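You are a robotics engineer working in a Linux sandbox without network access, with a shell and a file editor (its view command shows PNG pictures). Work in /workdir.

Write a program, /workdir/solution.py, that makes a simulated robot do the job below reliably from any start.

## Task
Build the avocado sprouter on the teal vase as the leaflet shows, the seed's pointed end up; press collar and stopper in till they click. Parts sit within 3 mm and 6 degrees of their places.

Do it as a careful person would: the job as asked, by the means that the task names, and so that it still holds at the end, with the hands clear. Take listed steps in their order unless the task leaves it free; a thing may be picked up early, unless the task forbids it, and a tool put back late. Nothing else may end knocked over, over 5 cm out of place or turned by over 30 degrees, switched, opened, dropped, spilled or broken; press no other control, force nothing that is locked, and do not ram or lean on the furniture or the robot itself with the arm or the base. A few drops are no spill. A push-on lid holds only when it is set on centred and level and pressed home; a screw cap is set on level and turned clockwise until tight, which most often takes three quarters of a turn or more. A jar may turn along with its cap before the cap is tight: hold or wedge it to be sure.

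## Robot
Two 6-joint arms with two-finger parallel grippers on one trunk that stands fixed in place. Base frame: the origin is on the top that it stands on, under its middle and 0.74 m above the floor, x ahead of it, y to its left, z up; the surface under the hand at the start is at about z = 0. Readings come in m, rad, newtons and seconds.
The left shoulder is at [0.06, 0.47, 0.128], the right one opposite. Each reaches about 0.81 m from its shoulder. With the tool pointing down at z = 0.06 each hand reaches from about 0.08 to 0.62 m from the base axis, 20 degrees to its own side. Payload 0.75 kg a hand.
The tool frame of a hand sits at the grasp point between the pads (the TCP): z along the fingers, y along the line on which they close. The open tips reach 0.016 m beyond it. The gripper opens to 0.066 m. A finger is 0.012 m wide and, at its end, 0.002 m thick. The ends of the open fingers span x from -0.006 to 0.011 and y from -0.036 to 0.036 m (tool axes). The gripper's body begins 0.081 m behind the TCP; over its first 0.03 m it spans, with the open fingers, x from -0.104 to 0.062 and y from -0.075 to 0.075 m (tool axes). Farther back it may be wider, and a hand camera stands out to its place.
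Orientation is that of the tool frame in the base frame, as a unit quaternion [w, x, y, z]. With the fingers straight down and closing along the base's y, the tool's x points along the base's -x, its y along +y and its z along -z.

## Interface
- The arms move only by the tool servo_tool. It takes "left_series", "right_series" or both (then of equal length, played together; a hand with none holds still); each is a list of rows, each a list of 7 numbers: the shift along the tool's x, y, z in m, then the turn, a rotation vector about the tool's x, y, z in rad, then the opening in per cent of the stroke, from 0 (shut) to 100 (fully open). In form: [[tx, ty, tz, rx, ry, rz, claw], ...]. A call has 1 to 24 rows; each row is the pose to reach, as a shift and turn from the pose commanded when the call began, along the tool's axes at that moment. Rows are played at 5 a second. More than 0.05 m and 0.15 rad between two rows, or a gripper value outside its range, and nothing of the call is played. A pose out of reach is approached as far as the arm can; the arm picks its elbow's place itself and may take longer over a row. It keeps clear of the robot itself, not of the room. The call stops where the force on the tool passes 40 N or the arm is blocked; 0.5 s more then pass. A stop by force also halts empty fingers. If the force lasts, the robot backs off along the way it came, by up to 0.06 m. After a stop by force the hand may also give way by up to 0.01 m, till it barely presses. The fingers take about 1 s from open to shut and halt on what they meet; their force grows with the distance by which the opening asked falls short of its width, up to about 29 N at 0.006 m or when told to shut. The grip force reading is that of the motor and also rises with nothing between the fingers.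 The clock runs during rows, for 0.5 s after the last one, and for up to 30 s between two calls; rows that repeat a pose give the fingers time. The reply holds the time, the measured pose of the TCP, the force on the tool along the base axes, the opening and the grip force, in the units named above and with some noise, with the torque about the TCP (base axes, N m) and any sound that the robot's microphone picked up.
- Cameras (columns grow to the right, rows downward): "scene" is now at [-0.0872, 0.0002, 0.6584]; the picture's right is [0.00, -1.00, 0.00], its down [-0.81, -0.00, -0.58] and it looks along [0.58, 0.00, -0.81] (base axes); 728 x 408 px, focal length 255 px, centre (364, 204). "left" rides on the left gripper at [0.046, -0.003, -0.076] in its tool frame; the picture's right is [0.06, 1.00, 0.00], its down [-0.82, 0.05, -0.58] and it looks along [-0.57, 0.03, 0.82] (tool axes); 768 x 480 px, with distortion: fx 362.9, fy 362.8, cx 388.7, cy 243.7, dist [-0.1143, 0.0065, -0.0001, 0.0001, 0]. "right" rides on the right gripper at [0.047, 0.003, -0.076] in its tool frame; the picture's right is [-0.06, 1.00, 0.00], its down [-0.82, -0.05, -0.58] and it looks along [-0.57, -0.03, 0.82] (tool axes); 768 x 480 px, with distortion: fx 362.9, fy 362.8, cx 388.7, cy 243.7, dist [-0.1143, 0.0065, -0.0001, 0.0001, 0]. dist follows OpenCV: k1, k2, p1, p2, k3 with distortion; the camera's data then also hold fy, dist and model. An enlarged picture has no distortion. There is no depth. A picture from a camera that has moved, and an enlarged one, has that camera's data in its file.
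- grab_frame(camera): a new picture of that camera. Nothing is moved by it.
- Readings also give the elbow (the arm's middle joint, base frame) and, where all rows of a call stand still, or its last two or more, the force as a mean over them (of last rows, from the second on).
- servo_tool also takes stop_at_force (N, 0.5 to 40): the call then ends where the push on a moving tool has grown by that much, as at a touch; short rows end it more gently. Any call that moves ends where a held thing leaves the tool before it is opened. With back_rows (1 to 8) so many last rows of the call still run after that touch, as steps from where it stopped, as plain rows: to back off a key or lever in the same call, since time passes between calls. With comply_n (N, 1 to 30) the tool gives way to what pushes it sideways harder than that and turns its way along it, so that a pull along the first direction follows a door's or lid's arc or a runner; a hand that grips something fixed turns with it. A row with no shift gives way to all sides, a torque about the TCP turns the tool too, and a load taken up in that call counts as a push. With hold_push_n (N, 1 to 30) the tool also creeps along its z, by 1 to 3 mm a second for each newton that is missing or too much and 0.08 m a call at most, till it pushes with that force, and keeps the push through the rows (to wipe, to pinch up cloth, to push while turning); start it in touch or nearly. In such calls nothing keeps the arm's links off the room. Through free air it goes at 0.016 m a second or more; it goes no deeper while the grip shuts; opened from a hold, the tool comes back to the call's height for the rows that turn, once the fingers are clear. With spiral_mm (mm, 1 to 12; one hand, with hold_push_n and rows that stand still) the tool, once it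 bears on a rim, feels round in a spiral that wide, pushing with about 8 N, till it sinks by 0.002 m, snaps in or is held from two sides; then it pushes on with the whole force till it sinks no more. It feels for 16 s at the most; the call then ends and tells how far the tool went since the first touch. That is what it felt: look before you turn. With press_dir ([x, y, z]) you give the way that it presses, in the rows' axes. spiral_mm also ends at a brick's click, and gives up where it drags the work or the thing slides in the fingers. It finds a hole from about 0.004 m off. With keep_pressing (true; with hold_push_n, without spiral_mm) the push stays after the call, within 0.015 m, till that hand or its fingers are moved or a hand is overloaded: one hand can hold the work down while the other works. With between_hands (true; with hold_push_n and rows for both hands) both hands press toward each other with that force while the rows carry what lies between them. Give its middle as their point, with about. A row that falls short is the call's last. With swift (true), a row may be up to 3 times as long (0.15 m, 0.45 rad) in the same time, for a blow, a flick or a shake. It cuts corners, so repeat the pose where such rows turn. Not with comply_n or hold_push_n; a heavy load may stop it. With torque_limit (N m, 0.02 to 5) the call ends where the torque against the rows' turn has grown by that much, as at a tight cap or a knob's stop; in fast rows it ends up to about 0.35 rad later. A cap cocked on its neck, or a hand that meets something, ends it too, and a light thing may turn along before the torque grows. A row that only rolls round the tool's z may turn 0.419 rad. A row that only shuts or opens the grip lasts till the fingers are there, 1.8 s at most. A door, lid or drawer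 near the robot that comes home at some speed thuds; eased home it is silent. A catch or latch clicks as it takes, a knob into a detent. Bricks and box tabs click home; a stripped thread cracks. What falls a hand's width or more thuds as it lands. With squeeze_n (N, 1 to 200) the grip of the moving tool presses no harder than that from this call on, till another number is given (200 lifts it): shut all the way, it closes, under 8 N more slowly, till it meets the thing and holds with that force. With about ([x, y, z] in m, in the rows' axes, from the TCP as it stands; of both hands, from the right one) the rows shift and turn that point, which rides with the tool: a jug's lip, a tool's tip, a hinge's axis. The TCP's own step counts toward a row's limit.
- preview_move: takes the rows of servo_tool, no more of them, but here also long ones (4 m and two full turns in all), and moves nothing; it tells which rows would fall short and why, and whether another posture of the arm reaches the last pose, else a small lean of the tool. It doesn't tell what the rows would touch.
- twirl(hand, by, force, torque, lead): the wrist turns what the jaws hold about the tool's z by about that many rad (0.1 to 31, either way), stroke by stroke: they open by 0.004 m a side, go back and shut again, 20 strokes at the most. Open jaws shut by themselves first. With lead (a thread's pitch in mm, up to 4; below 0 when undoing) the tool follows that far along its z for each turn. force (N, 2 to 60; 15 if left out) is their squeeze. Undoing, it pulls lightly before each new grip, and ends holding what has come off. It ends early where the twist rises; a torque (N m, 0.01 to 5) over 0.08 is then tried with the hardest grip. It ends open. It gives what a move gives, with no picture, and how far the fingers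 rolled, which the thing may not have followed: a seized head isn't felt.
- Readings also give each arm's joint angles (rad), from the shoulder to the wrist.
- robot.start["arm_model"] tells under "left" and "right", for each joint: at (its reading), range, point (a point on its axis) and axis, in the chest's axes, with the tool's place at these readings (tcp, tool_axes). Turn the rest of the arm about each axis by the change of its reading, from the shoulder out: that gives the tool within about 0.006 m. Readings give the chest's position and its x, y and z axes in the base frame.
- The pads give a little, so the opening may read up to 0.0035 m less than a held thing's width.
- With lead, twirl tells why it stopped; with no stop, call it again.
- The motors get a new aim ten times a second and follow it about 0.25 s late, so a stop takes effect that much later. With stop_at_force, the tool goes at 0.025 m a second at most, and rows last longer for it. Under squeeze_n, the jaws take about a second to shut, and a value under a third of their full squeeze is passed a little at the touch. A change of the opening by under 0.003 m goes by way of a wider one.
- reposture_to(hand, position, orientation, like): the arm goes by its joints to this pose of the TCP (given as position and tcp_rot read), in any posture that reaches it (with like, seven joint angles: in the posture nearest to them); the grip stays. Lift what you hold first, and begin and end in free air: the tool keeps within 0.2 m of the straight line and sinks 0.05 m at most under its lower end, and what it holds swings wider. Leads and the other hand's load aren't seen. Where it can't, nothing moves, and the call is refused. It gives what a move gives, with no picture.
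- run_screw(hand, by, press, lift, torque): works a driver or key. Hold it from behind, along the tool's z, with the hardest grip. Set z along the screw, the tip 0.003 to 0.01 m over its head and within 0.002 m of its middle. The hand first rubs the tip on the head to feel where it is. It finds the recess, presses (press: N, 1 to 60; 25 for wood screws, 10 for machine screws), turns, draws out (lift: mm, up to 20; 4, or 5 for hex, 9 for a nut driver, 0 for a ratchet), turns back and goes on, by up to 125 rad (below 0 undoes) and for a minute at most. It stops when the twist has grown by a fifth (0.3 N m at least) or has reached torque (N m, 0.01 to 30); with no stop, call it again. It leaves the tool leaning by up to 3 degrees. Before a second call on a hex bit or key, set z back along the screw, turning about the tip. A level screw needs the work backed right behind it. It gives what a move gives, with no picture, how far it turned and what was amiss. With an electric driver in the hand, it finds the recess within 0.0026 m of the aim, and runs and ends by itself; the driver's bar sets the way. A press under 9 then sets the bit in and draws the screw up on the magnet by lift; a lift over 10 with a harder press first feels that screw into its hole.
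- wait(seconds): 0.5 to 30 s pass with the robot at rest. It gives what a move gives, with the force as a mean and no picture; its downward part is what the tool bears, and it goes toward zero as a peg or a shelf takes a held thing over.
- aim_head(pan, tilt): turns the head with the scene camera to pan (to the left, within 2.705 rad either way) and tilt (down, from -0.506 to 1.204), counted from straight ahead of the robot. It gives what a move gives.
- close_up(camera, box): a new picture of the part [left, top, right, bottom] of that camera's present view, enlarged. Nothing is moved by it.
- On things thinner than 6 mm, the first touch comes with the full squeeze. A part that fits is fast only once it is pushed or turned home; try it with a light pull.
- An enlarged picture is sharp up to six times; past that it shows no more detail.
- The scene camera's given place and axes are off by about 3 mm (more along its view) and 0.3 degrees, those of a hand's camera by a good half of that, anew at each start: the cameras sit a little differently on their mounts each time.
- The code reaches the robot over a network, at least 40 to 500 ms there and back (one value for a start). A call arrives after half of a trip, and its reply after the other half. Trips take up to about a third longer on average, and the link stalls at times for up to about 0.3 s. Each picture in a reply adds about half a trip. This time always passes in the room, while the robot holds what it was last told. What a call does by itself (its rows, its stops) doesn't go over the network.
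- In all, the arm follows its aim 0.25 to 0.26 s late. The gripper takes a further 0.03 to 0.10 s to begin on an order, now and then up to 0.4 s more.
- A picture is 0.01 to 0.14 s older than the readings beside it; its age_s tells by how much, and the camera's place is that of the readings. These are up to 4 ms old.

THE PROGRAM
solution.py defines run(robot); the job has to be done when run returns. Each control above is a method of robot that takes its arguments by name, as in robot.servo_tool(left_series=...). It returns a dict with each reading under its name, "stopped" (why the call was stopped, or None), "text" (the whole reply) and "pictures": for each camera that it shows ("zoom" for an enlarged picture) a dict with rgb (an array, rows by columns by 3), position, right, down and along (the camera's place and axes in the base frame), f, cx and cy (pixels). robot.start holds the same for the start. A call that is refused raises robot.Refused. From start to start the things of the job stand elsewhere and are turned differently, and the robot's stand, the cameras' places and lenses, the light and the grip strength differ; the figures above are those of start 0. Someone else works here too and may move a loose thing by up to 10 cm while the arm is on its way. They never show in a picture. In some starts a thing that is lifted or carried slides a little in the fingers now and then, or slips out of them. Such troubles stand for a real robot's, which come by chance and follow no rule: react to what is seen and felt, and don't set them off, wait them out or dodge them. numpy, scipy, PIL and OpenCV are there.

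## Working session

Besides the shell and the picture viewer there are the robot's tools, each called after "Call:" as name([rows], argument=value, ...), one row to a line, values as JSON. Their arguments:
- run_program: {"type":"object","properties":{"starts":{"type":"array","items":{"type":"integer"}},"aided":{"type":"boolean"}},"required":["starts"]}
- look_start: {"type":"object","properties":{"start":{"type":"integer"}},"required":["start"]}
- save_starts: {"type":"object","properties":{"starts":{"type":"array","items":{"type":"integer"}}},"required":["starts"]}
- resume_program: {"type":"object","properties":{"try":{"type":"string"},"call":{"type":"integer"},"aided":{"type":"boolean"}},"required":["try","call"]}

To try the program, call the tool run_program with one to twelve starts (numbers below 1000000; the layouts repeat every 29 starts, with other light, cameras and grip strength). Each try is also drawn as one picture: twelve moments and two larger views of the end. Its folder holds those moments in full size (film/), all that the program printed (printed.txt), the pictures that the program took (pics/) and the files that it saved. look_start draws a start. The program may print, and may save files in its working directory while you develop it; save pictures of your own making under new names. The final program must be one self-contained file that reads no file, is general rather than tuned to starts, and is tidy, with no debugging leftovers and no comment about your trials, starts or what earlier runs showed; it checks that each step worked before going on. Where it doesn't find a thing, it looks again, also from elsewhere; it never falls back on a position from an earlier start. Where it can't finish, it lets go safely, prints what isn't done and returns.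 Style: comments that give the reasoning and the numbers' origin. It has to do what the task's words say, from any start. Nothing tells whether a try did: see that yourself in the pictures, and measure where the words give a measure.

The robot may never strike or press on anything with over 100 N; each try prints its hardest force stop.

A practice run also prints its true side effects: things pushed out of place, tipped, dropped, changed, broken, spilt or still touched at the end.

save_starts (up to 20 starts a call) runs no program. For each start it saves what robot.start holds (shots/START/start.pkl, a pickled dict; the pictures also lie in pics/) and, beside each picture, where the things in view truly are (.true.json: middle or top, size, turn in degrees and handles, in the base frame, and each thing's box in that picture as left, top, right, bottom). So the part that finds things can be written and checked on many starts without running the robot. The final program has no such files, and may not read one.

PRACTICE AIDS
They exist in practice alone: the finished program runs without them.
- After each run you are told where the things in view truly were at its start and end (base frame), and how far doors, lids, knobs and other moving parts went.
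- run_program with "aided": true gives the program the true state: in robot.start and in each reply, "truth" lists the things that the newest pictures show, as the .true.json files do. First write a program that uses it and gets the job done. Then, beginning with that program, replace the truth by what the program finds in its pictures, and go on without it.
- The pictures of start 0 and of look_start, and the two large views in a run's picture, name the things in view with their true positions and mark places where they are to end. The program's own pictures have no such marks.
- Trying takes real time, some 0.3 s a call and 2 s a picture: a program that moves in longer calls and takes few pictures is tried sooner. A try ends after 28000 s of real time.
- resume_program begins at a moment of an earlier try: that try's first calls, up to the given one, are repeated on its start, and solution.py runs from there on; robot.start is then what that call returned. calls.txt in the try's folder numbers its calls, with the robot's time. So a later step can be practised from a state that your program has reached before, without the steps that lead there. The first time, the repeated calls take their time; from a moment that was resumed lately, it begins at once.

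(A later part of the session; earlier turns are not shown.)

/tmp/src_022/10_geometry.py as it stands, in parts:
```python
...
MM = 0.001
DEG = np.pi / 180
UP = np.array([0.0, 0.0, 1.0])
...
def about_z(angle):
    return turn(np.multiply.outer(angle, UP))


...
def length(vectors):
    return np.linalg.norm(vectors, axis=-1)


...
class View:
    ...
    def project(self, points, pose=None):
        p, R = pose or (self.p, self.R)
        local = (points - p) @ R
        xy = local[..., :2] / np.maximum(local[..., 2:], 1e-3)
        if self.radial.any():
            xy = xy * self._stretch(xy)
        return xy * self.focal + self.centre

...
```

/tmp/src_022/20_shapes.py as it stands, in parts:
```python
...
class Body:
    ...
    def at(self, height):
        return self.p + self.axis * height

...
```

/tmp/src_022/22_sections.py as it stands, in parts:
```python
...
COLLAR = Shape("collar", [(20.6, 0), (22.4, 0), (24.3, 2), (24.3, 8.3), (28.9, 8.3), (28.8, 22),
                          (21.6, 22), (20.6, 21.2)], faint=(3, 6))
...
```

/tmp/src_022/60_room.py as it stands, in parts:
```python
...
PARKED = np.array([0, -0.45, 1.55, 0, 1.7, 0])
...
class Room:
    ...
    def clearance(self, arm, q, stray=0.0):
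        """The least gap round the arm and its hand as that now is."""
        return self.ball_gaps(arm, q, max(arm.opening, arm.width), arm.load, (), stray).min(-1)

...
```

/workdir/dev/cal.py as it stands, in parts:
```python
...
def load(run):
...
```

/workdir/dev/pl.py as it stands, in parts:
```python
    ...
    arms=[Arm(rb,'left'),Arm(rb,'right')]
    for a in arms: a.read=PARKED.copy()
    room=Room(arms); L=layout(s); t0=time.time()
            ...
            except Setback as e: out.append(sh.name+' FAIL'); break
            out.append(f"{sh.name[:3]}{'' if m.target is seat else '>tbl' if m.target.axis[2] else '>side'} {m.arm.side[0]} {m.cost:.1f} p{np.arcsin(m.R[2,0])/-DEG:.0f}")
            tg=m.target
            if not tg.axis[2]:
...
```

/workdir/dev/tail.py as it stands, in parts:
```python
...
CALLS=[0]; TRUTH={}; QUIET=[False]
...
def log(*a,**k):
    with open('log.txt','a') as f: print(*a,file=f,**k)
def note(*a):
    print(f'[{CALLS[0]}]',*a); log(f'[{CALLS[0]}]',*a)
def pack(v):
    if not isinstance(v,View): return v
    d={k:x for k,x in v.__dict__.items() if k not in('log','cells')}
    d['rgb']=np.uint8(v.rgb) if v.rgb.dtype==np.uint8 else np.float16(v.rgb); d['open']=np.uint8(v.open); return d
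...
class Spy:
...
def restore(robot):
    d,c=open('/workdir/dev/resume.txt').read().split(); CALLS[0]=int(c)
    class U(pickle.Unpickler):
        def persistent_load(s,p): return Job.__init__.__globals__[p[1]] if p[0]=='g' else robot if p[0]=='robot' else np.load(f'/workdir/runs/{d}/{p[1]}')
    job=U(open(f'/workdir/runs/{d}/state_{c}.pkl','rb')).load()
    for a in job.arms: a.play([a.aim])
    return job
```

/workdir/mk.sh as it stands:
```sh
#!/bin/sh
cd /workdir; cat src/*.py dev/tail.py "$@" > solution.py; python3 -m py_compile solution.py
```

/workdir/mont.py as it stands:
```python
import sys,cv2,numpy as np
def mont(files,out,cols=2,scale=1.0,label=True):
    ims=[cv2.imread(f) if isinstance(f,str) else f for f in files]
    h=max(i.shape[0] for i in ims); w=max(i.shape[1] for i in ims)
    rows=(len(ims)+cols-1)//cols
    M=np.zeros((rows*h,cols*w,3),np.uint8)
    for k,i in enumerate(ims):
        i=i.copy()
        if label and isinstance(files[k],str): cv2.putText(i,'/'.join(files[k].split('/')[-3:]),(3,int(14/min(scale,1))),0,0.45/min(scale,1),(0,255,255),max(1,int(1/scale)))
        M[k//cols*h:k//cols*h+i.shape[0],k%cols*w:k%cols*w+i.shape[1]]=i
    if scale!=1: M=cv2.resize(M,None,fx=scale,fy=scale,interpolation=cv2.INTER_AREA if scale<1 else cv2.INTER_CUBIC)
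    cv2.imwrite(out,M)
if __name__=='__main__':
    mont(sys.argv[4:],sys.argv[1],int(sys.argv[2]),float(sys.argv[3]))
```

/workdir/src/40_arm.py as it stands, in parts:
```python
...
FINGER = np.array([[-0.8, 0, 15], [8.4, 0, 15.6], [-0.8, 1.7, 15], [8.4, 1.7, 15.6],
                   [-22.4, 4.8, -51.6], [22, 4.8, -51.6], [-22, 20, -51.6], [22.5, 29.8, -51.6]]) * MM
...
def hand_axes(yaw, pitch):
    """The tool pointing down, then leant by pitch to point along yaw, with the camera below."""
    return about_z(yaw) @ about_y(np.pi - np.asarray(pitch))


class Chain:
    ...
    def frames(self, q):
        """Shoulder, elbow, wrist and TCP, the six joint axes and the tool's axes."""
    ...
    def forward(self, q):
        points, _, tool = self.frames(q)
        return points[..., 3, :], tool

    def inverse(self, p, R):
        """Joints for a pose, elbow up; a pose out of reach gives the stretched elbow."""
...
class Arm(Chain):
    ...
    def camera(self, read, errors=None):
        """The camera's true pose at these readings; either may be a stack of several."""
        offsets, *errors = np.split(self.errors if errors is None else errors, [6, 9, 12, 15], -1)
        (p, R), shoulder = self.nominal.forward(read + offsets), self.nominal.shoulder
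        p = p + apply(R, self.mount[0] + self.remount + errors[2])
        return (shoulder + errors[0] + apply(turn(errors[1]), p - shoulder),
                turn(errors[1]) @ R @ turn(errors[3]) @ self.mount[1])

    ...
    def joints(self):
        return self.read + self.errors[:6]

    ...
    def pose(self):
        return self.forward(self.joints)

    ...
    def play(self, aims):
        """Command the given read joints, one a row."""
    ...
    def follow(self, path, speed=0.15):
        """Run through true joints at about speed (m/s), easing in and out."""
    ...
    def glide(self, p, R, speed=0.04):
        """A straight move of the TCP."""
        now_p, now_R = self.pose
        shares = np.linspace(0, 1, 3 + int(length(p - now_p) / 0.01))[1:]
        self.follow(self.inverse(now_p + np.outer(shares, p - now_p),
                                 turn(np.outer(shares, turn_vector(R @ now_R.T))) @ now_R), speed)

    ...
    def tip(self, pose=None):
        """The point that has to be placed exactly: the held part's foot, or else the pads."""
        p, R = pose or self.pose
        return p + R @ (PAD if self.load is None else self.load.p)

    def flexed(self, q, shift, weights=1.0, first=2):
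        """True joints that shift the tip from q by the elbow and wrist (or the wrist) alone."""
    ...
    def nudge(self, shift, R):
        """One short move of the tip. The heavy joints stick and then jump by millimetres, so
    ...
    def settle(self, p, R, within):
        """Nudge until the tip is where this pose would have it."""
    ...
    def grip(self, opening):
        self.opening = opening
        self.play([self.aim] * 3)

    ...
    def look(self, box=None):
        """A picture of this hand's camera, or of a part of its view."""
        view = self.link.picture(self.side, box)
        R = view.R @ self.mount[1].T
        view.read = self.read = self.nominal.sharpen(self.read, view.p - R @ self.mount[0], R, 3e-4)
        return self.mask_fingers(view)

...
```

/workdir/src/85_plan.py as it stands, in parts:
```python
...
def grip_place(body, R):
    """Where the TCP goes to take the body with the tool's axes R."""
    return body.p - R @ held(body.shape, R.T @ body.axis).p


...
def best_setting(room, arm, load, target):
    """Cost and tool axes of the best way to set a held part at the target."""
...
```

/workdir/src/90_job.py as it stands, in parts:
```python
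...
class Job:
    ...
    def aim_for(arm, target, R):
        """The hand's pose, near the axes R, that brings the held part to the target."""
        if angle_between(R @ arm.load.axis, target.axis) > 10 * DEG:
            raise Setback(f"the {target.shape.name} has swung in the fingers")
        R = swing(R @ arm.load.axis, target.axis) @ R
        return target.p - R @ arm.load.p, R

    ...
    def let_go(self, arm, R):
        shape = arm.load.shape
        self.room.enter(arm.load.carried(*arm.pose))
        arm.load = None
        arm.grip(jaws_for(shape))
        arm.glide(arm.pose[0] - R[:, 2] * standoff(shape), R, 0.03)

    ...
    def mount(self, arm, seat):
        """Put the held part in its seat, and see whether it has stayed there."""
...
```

Call:
resume_program(try="027_start58", call=174, aided=true)

```text
start 58: the program ran to its end; ended at 768 s after 334 calls; force stops 0; side effects: sp dome is still touched; picture: runs/034_start58/film.png
truly, at the start (base frame, m): sprouting vase middle [0.332, 0.074, 0.056], turned 119.0 degrees; seed cradle middle [0.438, -0.219, 0.01], turned 23.0 degrees; avocado seed middle [0.149, -0.231, 0.022], turned 28.0 degrees; glass dome middle [0.244, -0.322, 0.042], turned -26.0 degrees; cork collar middle [0.215, 0.005, 0.011], turned 158.0 degrees; vent stopper middle [0.2, -0.082, 0.013], turned -94.0 degrees; sprouter parts tray middle [0.322, -0.17, 0.007], turned -90.0 degrees; sprouter leaflet middle [0.592, -0.034, 0.133], turned -86.0 degrees
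truly, at the end (base frame, m): sprouting vase middle [0.332, 0.075, 0.056], turned 118.0 degrees; seed cradle middle [0.332, 0.075, 0.126], turned 81.0 degrees; avocado seed middle [0.333, 0.076, 0.145], turned 104.0 degrees; glass dome middle [0.337, 0.087, 0.172], turned 81.0 degrees; cork collar middle [0.332, 0.075, 0.115], turned 171.0 degrees; vent stopper middle [0.2, -0.082, 0.013], turned -94.0 degrees; sprouter leaflet middle [0.592, -0.034, 0.133], turned -86.0 degrees; sprouter parts tray middle [0.322, -0.17, 0.007], turned -90.0 degrees
[187]    heard pop stopped None
[207]    heard snap stopped None
[221]    heard pop stopped None
[230]    heard snap stopped None
[248]    heard pop stopped None
[263]    heard snap stopped None
[508] {'plain': [0, 0, 0, 2, 2, 1, 3, 3, 1, 3, 2, 2], 'w0.8': [1, 1, 1, 2, 2, 3, 2, 1, 3, 2, 1, 1], 'w1.4': [3, 1, 2, 2, 2, 1, 1, 2, 2, 1, 1, 2]}
```

```bash
cd /workdir && grep "^T\|heard\|seat" runs/034*/log.txt | cut -c1-170
```

```text
  seat cradle [332.9  73.9  -0.1] 0.61 [-0.2 -0.7 -0.1] 0.52 | true [0.332, 0.076, 0.126] tilt 0 mine [332.6  73.2 126.1] 0.0
[187]    heard pop stopped None
T plain False [ 0.9  0.5 12.7] 1.6 | [1.2 1.  9.5] 3.3 | [1.8 2.3 8.7] 7.2
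T w0.8 True [ 0.4  0.5 11.3] 1.6 | [-0.7 -0.6  5.6] -0.2
[207]    heard snap stopped None
T w1.4 True [ 0.5  0.2 13.2] -4.2 | [-0.2  0.2  8.7] 1.3 | [1.  0.1 7.7] 0.3 | [-0.1  0.1  5.7] 2.0
  seat cradle [332.6  72.9   0.1] 0.67 [-0.2 -0.7 -0.1] 0.6 | true [0.332, 0.075, 0.126] tilt 0 mine [332.3  72.3 126.2] 0.0
T plain False [ 0.2  0.8 12.7] 1.6 | [0.5 1.1 8.1] 4.1 | [1.5 2.4 7.2] 7.4
[221]    heard pop stopped None
T w0.8 True [ 0.  -0.1 12.1] 0.7 | [ 0.9 -0.5  6.5] 1.3
[230]    heard snap stopped None
T w1.4 True [ 0.2 -0.2 11.6] -1.3 | [-0.5 -0.   5.9] 2.0
  seat cradle [332.3  72.5   0.1] 0.73 [-0.1 -0.5 -0.1] 0.62 | true [0.332, 0.075, 0.126] tilt 0 mine [332.2  72.2 126.2] 0.0
[248]    heard pop stopped None
T plain False [-0.4  0.5 11.3] 2.5 | [-0.5  1.5  8.2] 2.6 | [0.3 2.4 7.7] 5.2 | [0.6 2.9 7.2] 7.9
T w0.8 True [-0.1  0.7 12.1] 2.0 | [-0.5 -0.5  6.1] 2.1
[263]    heard snap stopped None
T w1.4 True [ 0.1 -0.1 11.8] -0.7 | [-0.6 -0.4  7.8] -1.1 | [ 0.1 -0.   4.9] -0.4
  seat cradle [332.7  72.6  -0. ] 0.79 [-0.3 -0.4 -0.1] 0.6 | true [0.332, 0.075, 0.126] tilt 0 mine [332.4  72.2 126.1] 0.0
T plain True [-0.  -0.9 12.9] -4.0 | [-0.1 -0.2  7.8] 1.2 | [-0.  -0.2  5. ] 4.6
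T w0.8 True [-0.2 -0.4 11.3] -0.8 | [ 0.3 -0.3  9.6] 2.4 | [ 0.4 -0.7  5.5] 1.5
T w1.4 True [ 0.1  0.8 12.4] 1.0 | [0.8 0.6 7.4] 1.1 | [-0.2 -0.3  3.6] 2.6
  seat cradle [332.5  72.7   0.3] 0.77 [-0.2 -0.3 -0. ] 0.55 | true [0.332, 0.075, 0.126] tilt 0 mine [332.3  72.5 126.4] 0.0
T plain True [ 0.2 -0.  11.1] 2.2 | [0.2 0.  7.7] 0.7 | [ 0.4 -0.6  4.8] 2.0
T w0.8 True [-0.8 -0.  11.4] -2.3 | [ 0.9 -0.3  9. ] 2.2 | [ 0.4 -1.4  4.8] -1.1
T w1.4 True [-0.6  0.6 11.6] 1.8 | [ 1.6 -0.9  7.4] 0.8 | [ 0.5 -0.7  4.2] -0.7
  seat cradle [332.7  72.5  -0.1] 0.78 [-0.2 -0.3 -0. ] 0.52 | true [0.332, 0.075, 0.126] tilt 0 mine [332.6  72.3 126. ] 0.0
T plain True [ 0.7  1.2 12.8] 1.3 | [0.2 0.3 6.1] 0.9
T w0.8 True [ 0.5  0.3 12.3] 1.7 | [-1.2 -0.1  9.2] -3.4 | [-0.6  1.6  8.5] -1.8 | [0.7 0.8 5.5] 3.1
T w1.4 True [-0.5 -0.7  8.7] -0.8 | [ 0.2 -0.7  5.2] 0.8
  seat cradle [332.7  72.6  -0. ] 0.74 [-0.2 -0.3 -0. ] 0.5 | true [0.332, 0.075, 0.126] tilt 0 mine [332.5  72.3 126.1] 0.0
T plain True [-0.  -0.2 13.2] -0.9 | [-0.6 -0.5  9.6] 1.8 | [-0.4 -0.1  9.3] 1.3 | [0.5 0.1 4.5] 4.2
T w0.8 True [-0.1  0.6 11.3] 1.0 | [0.2 1.  8.9] 1.7 | [-0.  -1.   6.3] -2.6
T w1.4 True [-0.5 -0.3 11.9] 1.7 | [-0.5 -0.   6.4] 1.3
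  seat cradle [332.8  72.8  -0.3] 0.76 [-0.1 -0.2 -0. ] 0.52 | true [0.332, 0.075, 0.126] tilt 0 mine [332.7  72.6 125.9] 0.0
T plain True [ 0.3  0.9 12.5] 0.3 | [0.4 0.2 8.9] 2.7 | [0.4 0.7 8.4] 2.0 | [0.7 0.4 5.3] 3.8
T w0.8 True [-0.6 -0.1 11.8] -1.1 | [-0.  -0.2  5.7] 0.8
T w1.4 True [-0.5  0.1 13. ] -1.9 | [-0.5  0.4  8.5] 1.4 | [ 0.1 -0.9  5.2] -2.1
  seat cradle [332.9  72.5  -0.1] 0.71 [-0.2 -0.3 -0.1] 0.5 | true [0.332, 0.075, 0.126] tilt 0 mine [332.7  72.3 126. ] 0.0
T plain True [-0.5  0.8 12.2] 1.5 | [-0.  -0.6  5.8] 2.1
T w0.8 True [ 0.1  0.7 11.6] -2.5 | [-0.2  1.6 10.2] 1.2 | [-0.1  1.3  7.5] -0.7 | [0.2 0.2 5.2] 2.8
T w1.4 True [-0.2  0.5 11.9] 1.5 | [-0.5  0.8  7.7] -0.5 | [0.2 0.3 5. ] 3.1
  seat cradle [332.8  72.6  -0.2] 0.73 [-0.2 -0.3 -0.1] 0.48 | true [0.332, 0.075, 0.126] tilt 0 mine [332.6  72.4 125.9] 0.0
T plain True [-0.5 -0.5 11.7] 1.7 | [-0.6 -0.5  7.5] 1.8 | [-0.2  0.4  7.2] 2.7 | [0.4 0.4 5.2] 4.4
T w0.8 True [ 0.4  0.6 12.7] 1.5 | [-1.2  0.5  7.4] 1.7 | [0.8 1.1 4.8] 4.0
T w1.4 True [-0.   0.7 11.9] 0.9 | [-0.5 -0.   6.4] 0.9
  seat cradle [332.8  73.   -0.2] 0.76 [-0.2 -0.3 -0.1] 0.51 | true [0.332, 0.075, 0.126] tilt 0 mine [332.6  72.8 126. ] 0.0
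T plain True [ 0.2 -0.5 13.1] -1.4 | [-0.1 -0.8 10. ] 2.2 | [-0.1  0.3  6.1] 3.0
T w0.8 True [ 0.6  0.3 12.4] 2.0 | [-0.1  0.8  5.6] 1.2
T w1.4 True [ 0.1  0.3 12. ] 1.4 | [-1.  -0.9  6.1] -1.6
  seat cradle [332.8  72.9  -0.5] 0.77 [-0.2 -0.2 -0. ] 0.46 | true [0.332, 0.075, 0.126] tilt 0 mine [332.6  72.7 125.7] 0.0
T plain True [ 0.1  0.5 12.4] 0.0 | [0.2 0.7 9.9] 1.6 | [0.  0.1 6.2] 1.9
T w0.8 True [-0.2 -0.8 13. ] -4.0 | [0.4 1.5 6.4] 3.1
T w1.4 True [-0.7  0.2 12. ] -0.3 | [-0.2  1.2  6.8] -0.8 | [0.6 0.8 5.8] 7.1
```

```bash
cd /workdir && ls runs/022_start42/dbg_{19,2}* runs/022_start48/dbg_{26,32}* | xargs -n1 basename | tr '\n' ' '; python3 mont.py pics/m.png 3 0.8 runs/022_start42/dbg_194_seat.jpg runs/022_start48/dbg_323_seat.jpg runs/022_start48/dbg_261_gone*.jpg runs/022_start42/dbg_254_gone*.jpg
```

```text
dbg_194_load.jpg dbg_194_seat.jpg dbg_205_find.jpg dbg_206_find.jpg dbg_211_find.jpg dbg_215_load.jpg dbg_215_seat.jpg dbg_223_load.jpg dbg_223_seat.jpg dbg_237_gone_look_at.jpg dbg_237_gone_zoom_on.jpg dbg_248_find.jpg dbg_249_find.jpg dbg_250_find.jpg dbg_254_standoff.jpg dbg_261_gone_look_at.jpg dbg_261_gone_zoom_on.jpg dbg_269_find.jpg dbg_323_load.jpg dbg_323_seat.jpg [ WARN:0@0.057] global loadsave.cpp:275 findDecoder imread_('runs/022_start42/dbg_254_gone*.jpg'): can't open/read file: check file path/integrity
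Traceback (most recent call last):
  File "/workdir/mont.py", line 14, in <module>
    mont(sys.argv[4:],sys.argv[1],int(sys.argv[2]),float(sys.argv[3]))
    ~~~~^^^^^^^^^^^^^^^^^^^^^^^^^^^^^^^^^^^^^^^^^^^^^^^^^^^^^^^^^^^^^^
  File "/workdir/mont.py", line 4, in mont
    h=max(i.shape[0] for i in ims); w=max(i.shape[1] for i in ims)
  File "/workdir/mont.py", line 4, in <genexpr>
    h=max(i.shape[0] for i in ims); w=max(i.shape[1] for i in ims)
          ^^^^^^^
AttributeError: 'NoneType' object has no attribute 'shape'
```

View /workdir/pics/m.png

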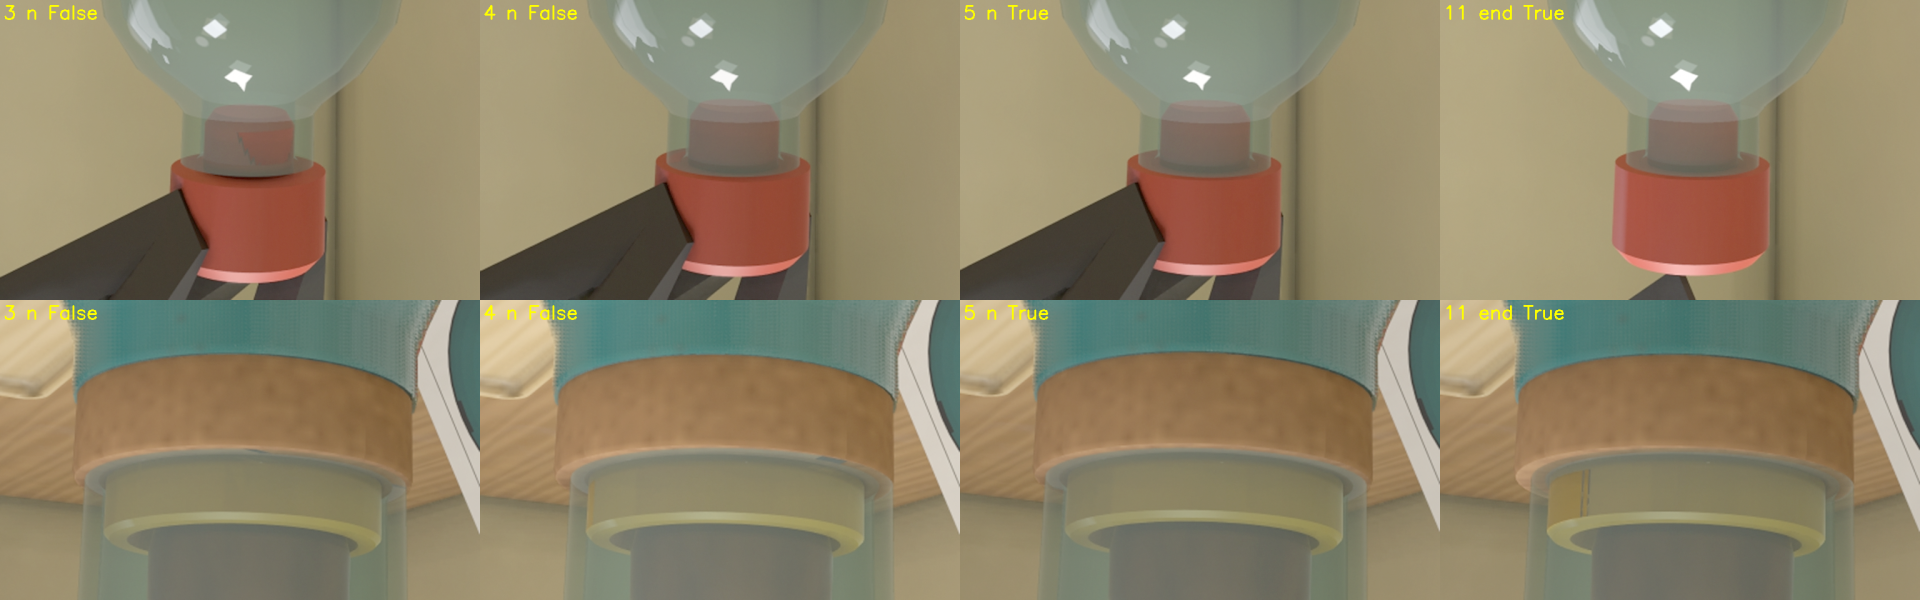

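```bash
cd /workdir && python3 mont.py pics/m.png 3 0.7 runs/022_start42/dbg_194_seat.jpg runs/022_start48/dbg_323_seat.jpg runs/022_start48/dbg_261_gone*.jpg runs/022_start42/dbg_254_standoff.jpg runs/022_start42/dbg_250_find.jpg runs/022_start42/dbg_211_find.jpg runs/022_start42/dbg_237_gone_zoom_on.jpg runs/022_start42/dbg_223_seat.jpg
```

```text
(no output)
```

View /workdir/pics/m.png

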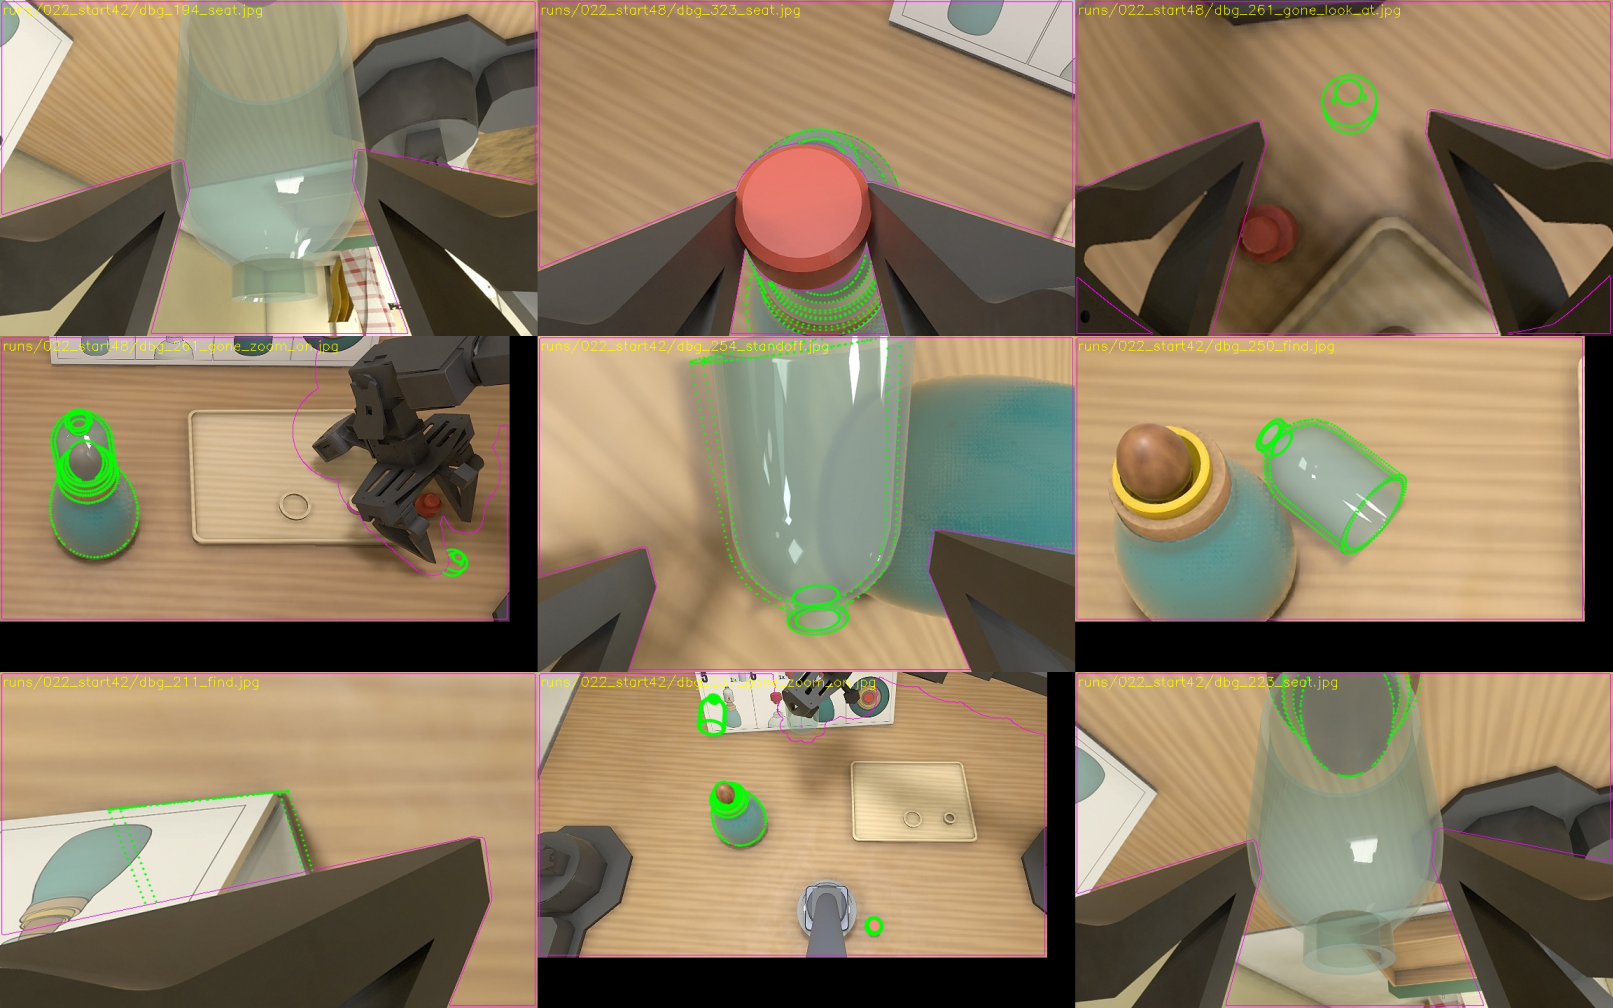

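```bash
cd /workdir && cat > dev/x8.py <<'E'
def run(robot):
    robot=Spy(robot); job=restore(robot); sc,room=job.scout,job.room
    arm,seat,R,depth=job.args; shape=seat.shape; out=[]
    def st(): return f"{np.round((arm.tip()-seat.p)/MM,1)} {arm.force[2]}"
    def to(h,within,n=8,off=0):
        for i in range(n):
            miss=seat.at(h)+off-arm.tip()
            if length(miss[:2])<within+.08*MM*i and abs(miss[2])<1.2*MM: break
            arm.nudge(np.r_[(.7 if length(miss[:2])>1.5*MM else .5)*miss[:2],np.clip(miss[2]*.8,-3*MM,5*MM)],R)
    M=[a for a in job.arms if a is not arm][0]; c=room.bodies[COLLAR]
    yaw=np.arctan2(*(c.p-M.shoulder)[1::-1])+35*DEG; RM=hand_axes(yaw,41*DEG)
    cam=RM@M.mount[1][:,2]; p=c.at(.01)-cam*.19-RM@M.mount[0]
    q=M.inverse(p,RM); print(q,room.clearance(M,q)); M.follow([np.r_[q[0]*.5,q[1:]],q])
    def shot(tag):
        pix=M.lens.project(c.at(.014),M.camera(M.read)); v=pack(M.look([pix[0]-72,max(0,pix[1]-45),pix[0]+72,pix[1]+45]))
        out.append((tag,CALLS[0],arm.force,job.link.latched,[v,v])); note(len(out)-1,tag,st())
        pickle.dump(out,open('o.pkl','wb'))
    shot('start')
    for i in range(6):
        to(depth+2*MM,.6*MM,off=np.array([.3,1,0])*MM)
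        for k in range(4):
            if arm.force[2]<6: arm.nudge(-2.5*MM*UP,R)
        shot('pressed'); to(depth+4*MM,1.5*MM); shot('lifted')
        if not job.link.latched: break
    to(depth+2*MM,.5*MM,off=np.array([0,-.7,0])*MM); to(depth-3*MM,1*MM,3,off=np.array([0,-.7,0])*MM); shot('in')
    job.let_go(arm,R); shot('released'); arm.grip(17.5*MM)
    corners=(FINGER[:2])@R.T; low=corners[np.argmin(corners[:,2])]
    q=seat.at(seat.shape.height)-low
    arm.glide(arm.pose[0]+15*MM*UP,R); arm.glide(q+10*MM*UP,R); arm.settle(q+6*MM*UP,R,MM)
    goal=arm.tip((q,R))
    for i in range(16):
        miss=goal-arm.tip(); arm.nudge(np.r_[.5*miss[:2],-2*MM],R); note('dn',np.round((arm.tip()-goal)/MM,1),arm.force[2])
        if arm.force[2]>10: break
    shot('press')
    arm.glide(q+30*MM*UP,R); shot('end')
E
./mk.sh dev/x8.py
```

```text
(no output)
```

Call:
resume_program(try="027_start58", call=174, aided=true)

```text
start 58: the program ran to its end; ended at 430 s after 104 calls; force stops 0; side effects: none; picture: runs/035_start58/film.png
truly, at the start (base frame, m): sprouting vase middle [0.332, 0.074, 0.056], turned 119.0 degrees; seed cradle middle [0.438, -0.219, 0.01], turned 23.0 degrees; avocado seed middle [0.149, -0.231, 0.022], turned 28.0 degrees; glass dome middle [0.244, -0.322, 0.042], turned -26.0 degrees; cork collar middle [0.215, 0.005, 0.011], turned 158.0 degrees; vent stopper middle [0.2, -0.082, 0.013], turned -94.0 degrees; sprouter parts tray middle [0.322, -0.17, 0.007], turned -90.0 degrees; sprouter leaflet middle [0.592, -0.034, 0.133], turned -86.0 degrees
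truly, at the end (base frame, m): sprouting vase middle [0.332, 0.075, 0.056], turned 118.0 degrees; seed cradle middle [0.332, 0.075, 0.126], turned 82.0 degrees; avocado seed middle [0.332, 0.076, 0.145], turned 105.0 degrees; glass dome middle [0.331, 0.075, 0.167], turned 79.0 degrees; cork collar middle [0.332, 0.075, 0.115], turned 172.0 degrees; vent stopper middle [0.2, -0.082, 0.013], turned -94.0 degrees; sprouter parts tray middle [0.322, -0.17, 0.007], turned -90.0 degrees; sprouter leaflet middle [0.592, -0.034, 0.133], turned -86.0 degrees
[-1.39114596  0.00685213  2.06339867  0.84069673  0.85798159 -1.53919781] -0.03231058788991519
[179] 0 start [ 1.3  0.6 16.7] 0.4
[189] 1 pressed [1.9 3.5 8.2] 6.0
[190]    heard pop stopped None
[191]    heard snap stopped None
[193] 2 lifted [ 0.  -0.7 13.4] -2.3
[206] 3 pressed [0.5 1.  3.9] 1.7
[211] 4 lifted [ 0.5 -0.2 14. ] -4.2
[219] 5 pressed [0.4 1.2 1.9] 2.3
[223] 6 lifted [ 0.2  0.2 14. ] -3.8
[229] 7 pressed [0.4 1.1 4.3] 0.8
[234] 8 lifted [-0.3  0.5 14.2] 3.1
[241] 9 pressed [0.2 1.  2.9] 2.1
[245] 10 lifted [-0.1 -0.2 13.2] -4.1
[255] 11 pressed [-0.2  0.7  1.7] 1.0
[258] 12 lifted [-0.2 -0.2 13.1] -3.4
[261] 13 in [-0.4  0.2  6.8] 0.2
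[264] 14 released [-12.5 -24.9  97.7] 0.5
[269] dn [-0.3  0.1  3. ] 4.5
[270] dn [-0.3  0.2  0.8] 3.2
[271] dn [0.3 0.1 0.4] 6.3
[272] dn [0.7 1.1 0.7] 10.0
[273] dn [0.3 0.  0.2] 1.2
[274] dn [0.3 0.2 0.2] 7.4
[275] dn [0.6 1.  0.4] 11.5
[276] 15 press [ 1.6  2.7 88.9] 11.5
[278] 16 end [  0.4   1.4 119.2] -5.3
```

```bash
cd /workdir && python3 - <<'E'
import pickle,cv2,numpy as np
from mont import mont
o=pickle.load(open('runs/035_start58/o.pkl','rb'))
mont([(255*(o[i][4][0]['rgb'][::-1,::-1,::-1]/255.)**.6).astype(np.uint8) for i in (0,1,2)],'pics/m.png',3,.7)
E
```

```text
(no output)
```

View /workdir/pics/m.png

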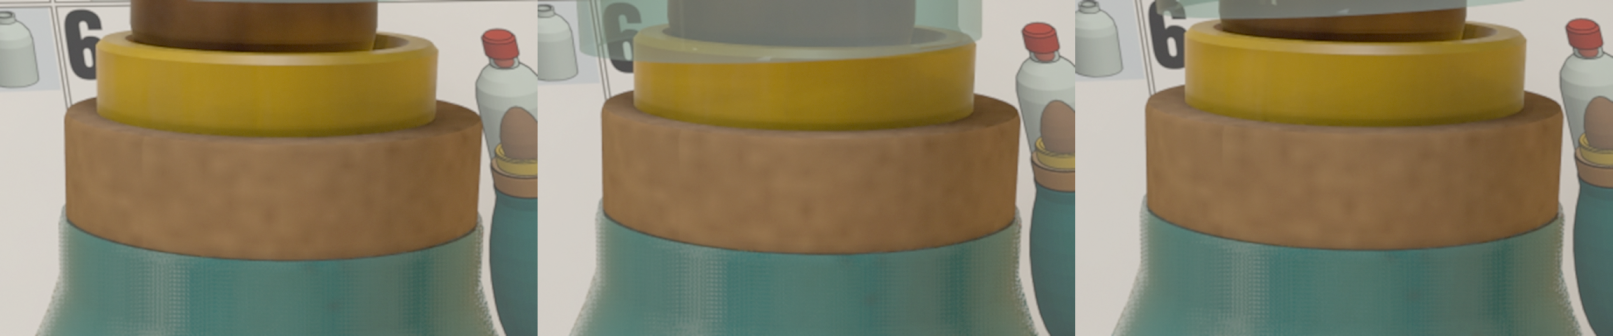

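```bash
cd /workdir && echo "027_start64 102" > dev/resume.txt; cat > dev/x9.py <<'E'
def run(robot):
    robot=Spy(robot); job=restore(robot); sc,room=job.scout,job.room
    arm,seat,R,depth=job.args; rng=np.random.default_rng(0)
    p=job.aim_for(arm,seat,R)[0]+10*MM*UP; last={}
    n0=arm.note
    def nn(r): n0(r); last['w']=np.r_[r[arm.side+'_wrist_force'],r[arm.side+'_ft_torque']]
    arm.note=nn; cmd=[arm.aim.copy()]; p0=arm.play
    def pp(a): cmd[0]=cmd[0]+a[-1]-arm.aim; p0(a)
    arm.play=pp; Z=about_z(arm.joints[0])
    def rep(tag,goal,q0):
        pts,ax,_=arm.nominal.frames(arm.read); J=np.c_[np.cross(ax,pts[3]-pts[[0,0,1,2,2,2]]),ax]
        log('R',tag,np.round((arm.pose[0]-goal)@Z/MM,1),'dq',np.round((arm.read-q0)[[1,2,4]]*1e3,1),'lead',np.round((cmd[0]-arm.read)[[1,2,4]]*1e3,1),'wound',np.round(arm.wound[[1,2,4]]*1e3,1),'tau',np.round(-(J@last['w'])[[1,2,4]],2))
    for h in (5,5,40,40,5,20):
        hp=p+UP*(depth+(5+h)*MM)
        q0=arm.read; arm.glide(hp+Z[:,0]*.012+.005*UP,R); arm.glide(hp,R); rep('up   ',hp,q0)
        e=arm.forward(arm.flexed(arm.inverse(p,R),UP*(depth+5*MM)))
        q0=arm.read; arm.glide(*e,.025); rep('glide',e[0],q0)
        q0=arm.read; arm.play([arm.aim]*3); rep('still',e[0],q0)
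        for k in range(1,4):
            q0=arm.read; g=e[0]-k*2.5*MM*UP; arm.nudge(np.r_[.7*(g-arm.pose[0])[:2],-2.5*MM],R); rep('nudge',g,q0)
E
./mk.sh dev/x9.py
```

```text
(no output)
```

Call:
resume_program(try="027_start64", call=102)

```text
start 64: the program ran to its end; ended at 243 s after 44 calls; force stops 0; side effects: sp cradle is still touched; picture: runs/036_start64/film.png
truly, at the start (base frame, m): sprouting vase middle [0.248, 0.066, 0.056], turned 78.0 degrees; seed cradle middle [0.111, -0.137, 0.011], turned -168.0 degrees; avocado seed middle [0.256, -0.267, 0.027], turned 90.0 degrees; glass dome middle [0.119, 0.019, 0.042], turned 131.0 degrees; cork collar middle [0.383, -0.219, 0.011], turned 93.0 degrees; vent stopper middle [0.103, -0.227, 0.013], turned -89.0 degrees; sprouter leaflet middle [0.483, 0.117, 0.133], turned -98.0 degrees; sprouter parts tray middle [0.222, -0.17, 0.007], turned -90.0 degrees
truly, at the end (base frame, m): sprouting vase middle [0.248, 0.066, 0.056], turned 78.0 degrees; seed cradle middle [0.251, 0.067, 0.148], turned -93.0 degrees; avocado seed middle [0.256, -0.267, 0.027], turned 90.0 degrees; glass dome middle [0.119, 0.019, 0.042], turned 131.0 degrees; cork collar middle [0.248, 0.066, 0.115], turned 120.0 degrees; vent stopper middle [0.103, -0.227, 0.013], turned -89.0 degrees; sprouter leaflet middle [0.483, 0.117, 0.133], turned -98.0 degrees; sprouter parts tray middle [0.222, -0.17, 0.007], turned -90.0 degrees
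```

```bash
cd /workdir && grep "^R" runs/036*/log.txt
```

```text
R up    [ 2.4  0.4 -4.3] dq [ 14.4 -53.4  41.9] lead [-9.6  4.1  2.6] wound [-9.5  5.  -2. ] tau [0.49 3.23 2.73]
R glide [-0.4  0.2  0.2] dq [-11.6  21.2  -7.9] lead [-12.5  10.8  -6.8] wound [-9.5  5.  -2. ] tau [0.71 3.1  2.43]
R still [-0.5  0.2  0.4] dq [-0.8  0.7 -0.4] lead [-11.7  10.1  -6.5] wound [-8.7  4.3 -1.6] tau [0.35 2.88 2.42]
R nudge [ 0.   0.4 -0.3] dq [ -2.   14.9 -17.8] lead [-9.7  4.5  0.8] wound [-6.8  5.  -2. ] tau [0.13 3.02 2.63]
R nudge [-0.5  0.1  0.1] dq [-2.3 10.8 -8.3] lead [-7.5  2.   0.9] wound [-4.5  5.  -2. ] tau [-0.52  1.52  1.61]
R nudge [-0.5 -0.4  0.9] dq [-1.6  8.7 -8.9] lead [-5.9  2.  -0.5] wound [-2.9  5.  -2. ] tau [0.51 3.26 2.63]
R up    [ 2.7 -0.8 -3.7] dq [ 15.9 -53.5  38.5] lead [-8.1  3.1  5.3] wound [-9.5  5.  -2. ] tau [0.31 2.62 2.39]
R glide [-1.3 -0.1 -1.4] dq [-11.9  27.7  -8.3] lead [-8.4  0.5  1. ] wound [-9.5  2.4 -2. ] tau [0.78 3.24 2.55]
R still [-1.4 -0.1 -1.3] dq [-0.9  1.2 -0.6] lead [-7.5 -0.7  1.6] wound [-8.6  1.2 -1.4] tau [0.82 3.1  2.4 ]
R nudge [-1.  0. -1.] dq [ -0.8   9.1 -11.1] lead [-6.8  3.2 -1.6] wound [-7.9  5.  -2. ] tau [0.66 2.94 2.26]
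R nudge [-0.5 -0.2 -2.4] dq [ -1.4  16.5 -19.3] lead [-5.4 -4.3  5.4] wound [-6.5  5.  -2. ] tau [0.74 3.47 2.73]
R nudge [-0.2 -0.2 -0.8] dq [-0.2  3.8 -5.6] lead [-5.1  0.7  0.4] wound [-6.2  5.  -2. ] tau [0.09 2.83 2.44]
R up    [ 2.2 -0.5 -3.4] dq [  32.9 -207.6  178.7] lead [-6.6 -1.2  4.8] wound [-9.5  5.  -2. ] tau [0.92 3.41 2.99]
R glide [ 0.3 -1.   1.2] dq [ -28.6  168.  -141.7] lead [-7.9  5.1  0. ] wound [-9.5  5.  -2. ] tau [-0.27  1.44  1.54]
R still [ 0.2 -0.9  1.4] dq [-0.7  0.6  0.1] lead [-7.2  4.5 -0.1] wound [-8.8  4.4 -2. ] tau [-0.48  1.27  1.49]
R nudge [0.1 0.2 2. ] dq [-0.4  7.  -6.8] lead [-6.8  6.4 -0.7] wound [-8.4  5.  -2. ] tau [0.62 2.76 2.16]
R nudge [-0.3  0.3  0.4] dq [ -0.7  14.4 -11.8] lead [-6.2  0.2  3.5] wound [-7.7  5.  -2. ] tau [0.75 3.28 2.56]
R nudge [-0.7  0.4  0.2] dq [-1.  10.5 -8.5] lead [-5.1 -1.9  2.5] wound [-6.7  5.  -2. ] tau [0.26 2.92 2.44]
R up    [ 1.4 -0.1 -3.9] dq [  31.2 -199.7  172.2] lead [ -2.  -11.6  12.5] wound [-9.5  5.  -2. ] tau [0.81 3.65 3.3 ]
R glide [-0.7 -0.3  1. ] dq [ -31.   171.7 -144.7] lead [-0.8 -9.8  7.3] wound [-8.3  5.  -2. ] tau [1.03 3.25 2.43]
R still [-0.8 -0.2  1.1] dq [-0.8  1.  -0.4] lead [ -0.1 -10.8   7.7] wound [-7.5  4.  -1.6] tau [0.75 3.12 2.44]
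R nudge [-1.1 -0.5 -0.3] dq [ -1.1  14.7 -12.8] lead [  1.  -15.5   8.8] wound [-6.5  5.  -2. ] tau [0.59 3.27 2.63]
R nudge [-0.4  0.6  2.3] dq [-0.4  1.6 -5.5] lead [ 1.4 -8.   1.6] wound [-6.  5. -2.] tau [0.33 2.78 2.29]
R nudge [0.9 0.5 1.5] dq [ -0.8  14.2 -21.1] lead [  2.2 -13.6  12.9] wound [-5.2  5.  -2. ] tau [0.77 3.14 2.41]
R up    [ 2.1 -0.8 -3.3] dq [ 20.6 -64.9  61. ] lead [-4.1 -5.2  7.6] wound [-9.5  5.  -2. ] tau [0.62 2.85 2.32]
R glide [-1.7 -1.3 -1.2] dq [-18.9  42.3 -24.6] lead [ -1.5 -12.3   6. ] wound [-6.9  5.  -2. ] tau [0.55 3.26 2.65]
R still [-1.8 -1.2 -1. ] dq [-0.6  0.4  0.2] lead [ -0.9 -12.6   5.8] wound [-6.3  4.6 -2. ] tau [-0.01  2.82  2.51]
R nudge [-0.4 -0.5 -1.8] dq [ -3.4  19.2 -27.1] lead [  2.4 -21.8  17.5] wound [-3.  5. -2.] tau [1.05 3.64 2.75]
R nudge [-0.4 -0.2 -0.6] dq [-0.9  6.1 -6.3] lead [  3.4 -19.2  13.7] wound [-2.  5. -2.] tau [0.74 3.15 2.42]
R nudge [-0.3 -0.1  2.1] dq [-0.5  0.5 -1.5] lead [  3.8 -11.    5. ] wound [-1.5  5.  -2. ] tau [0.09 1.57 1.28]
R up    [ 1.4 -0.7 -3.8] dq [  24.7 -117.4  107.1] lead [  2.7 -19.3  16.2] wound [-9.5  5.  -2. ] tau [0.06 2.8  2.62]
R glide [-0.   1.6 -0.9] dq [-14.9  83.5 -73. ] lead [  0.9 -18.6  15.1] wound [-9.5  5.  -2. ] tau [1.26 3.76 2.81]
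R still [-0.1  1.5 -0.7] dq [-0.7  0.5 -0.1] lead [  1.5 -19.1  15.2] wound [-8.8  4.5 -1.9] tau [0.69 3.28 2.62]
R nudge [-0.7  0.9  0.1] dq [-2.1  9.  -5.9] lead [  3.6 -19.4  12.6] wound [-6.8  5.  -2. ] tau [0.22 1.91 1.66]
R nudge [-0.7  0.9  2.8] dq [-0.4  0.1 -0.3] lead [  4.  -10.8   2. ] wound [-6.4  5.  -2. ] tau [-0.39  0.78  0.82]
R nudge [ 0.9 -1.2  4.8] dq [ -0.1   3.5 -12.1] lead [ 4.1 -5.6  3.1] wound [-6.2  5.  -2. ] tau [-0.27  1.2   1.18]
```

```bash
cd /workdir && cp -r src dev/src_v1 && python3 - <<'E'
s=open('dev/pl.py').read()
s=s.replace("a.read=PARKED.copy()","a.read=PARKED.copy(); a.calibrated=True")
s=s.replace("""            out.append(f"{sh.name[:3]}{'' if m.target is seat else '>tbl' if m.target.axis[2] else '>side'} {m.arm.side[0]} {m.cost:.1f} p{np.arcsin(m.R[2,0])/-DEG:.0f}")
""","""            R2=best_setting(room,m.arm,m.load,m.target)[1]; q=m.arm.inverse(m.target.middle-R2@m.load.middle,R2); q0=m.arm.inverse(grip_place(room.bodies[sh],m.R),m.R)
            out.append(f"{sh.name[:3]}{'' if m.target is seat else '>tbl' if m.target.axis[2] else '>side'} {m.arm.side[0]} {m.cost:.1f} p{np.arcsin(R2[2,0])/-DEG:.0f} e{min(q[2],q0[2]):.2f} w{min(q[4],q0[4]):.2f}")
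""")
open('dev/pl.py','w').write(s)
E
python3 dev/pl.py 0 1 3 4 6 13 18 19 23 25
```

```text
0 col l 0.9 p10 e1.45 w0.91 | cra r 1.2 p25 e0.99 w0.56 | see r 1.5 p25 e0.96 w0.85 | dom r 1.3 p33 e1.10 w0.97 | sto r 2.3 p48 e1.32 w0.65 5s
1 col l 1.1 p25 e1.05 w0.77 | cra r 1.9 p33 e1.05 w0.92 | see l 0.9 p10 e1.12 w1.12 | dom r 1.6 p40 e1.15 w0.79 | sto r 2.1 p40 e1.00 w0.94 4s
3 col r 1.2 p18 e0.94 w0.55 | cra l 0.9 p18 e1.05 w1.00 | see r 1.6 p25 e1.09 w1.05 | dom l 0.3 p18 e1.39 w0.90 | sto l 1.0 p18 e1.44 w0.72 4s
4 col r 2.1 p40 e0.99 w0.77 | cra l 2.0 p40 e0.78 w0.59 | see l 0.9 p18 e1.25 w0.92 | dom r 2.1 p48 e1.06 w0.67 | sto r 2.7 p48 e0.92 w0.82 4s
6 col r 1.1 p18 e1.11 w0.58 | cra l 0.9 p18 e1.00 w0.99 | see r 1.1 p18 e1.04 w0.51 | dom l 0.3 p10 e1.49 w0.92 | sto r 2.1 p48 e1.53 w0.59 5s
13 col r 1.8 p33 e0.99 w0.92 | cra l 0.8 p10 e1.38 w0.99 | see r 1.7 p33 e0.92 w1.00 | dom r 1.7 p40 e1.06 w0.83 | sto r 2.4 p40 e0.90 w0.98 5s
18 col l 1.3 p25 e0.79 w0.74 | cra r 2.3 p40 e0.80 w0.87 | see l 0.9 p18 e1.21 w0.93 | dom r 2.2 p48 e0.94 w0.72 | sto l 1.1 p25 e1.09 w0.84 4s
19 col r 1.0 p18 e1.24 w0.62 | cra r 1.0 p10 e1.00 w0.63 | see r 1.0 p18 e1.18 w0.54 | dom l 0.3 p10 e1.53 w0.94 | sto>side r 14.3 p48 e1.52 w1.24 | sto r 6.2 p-65 e1.31 w1.08 15s
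23 col r 2.0 p33 e0.90 w0.96 | cra l 0.9 p3 e1.41 w1.11 | see l 1.0 p25 e1.00 w0.81 | dom r 1.6 p40 e0.99 w0.86 | sto l 1.0 p18 e1.05 w1.00 4s
25 col l 0.9 p10 e1.41 w0.94 | cra l 0.8 p18 e1.17 w0.96 | see r 2.2 p40 e1.01 w0.79 | dom l 1.9 p48 e0.80 w0.53 | sto l 1.1 p25 e1.26 w0.76 4s
```

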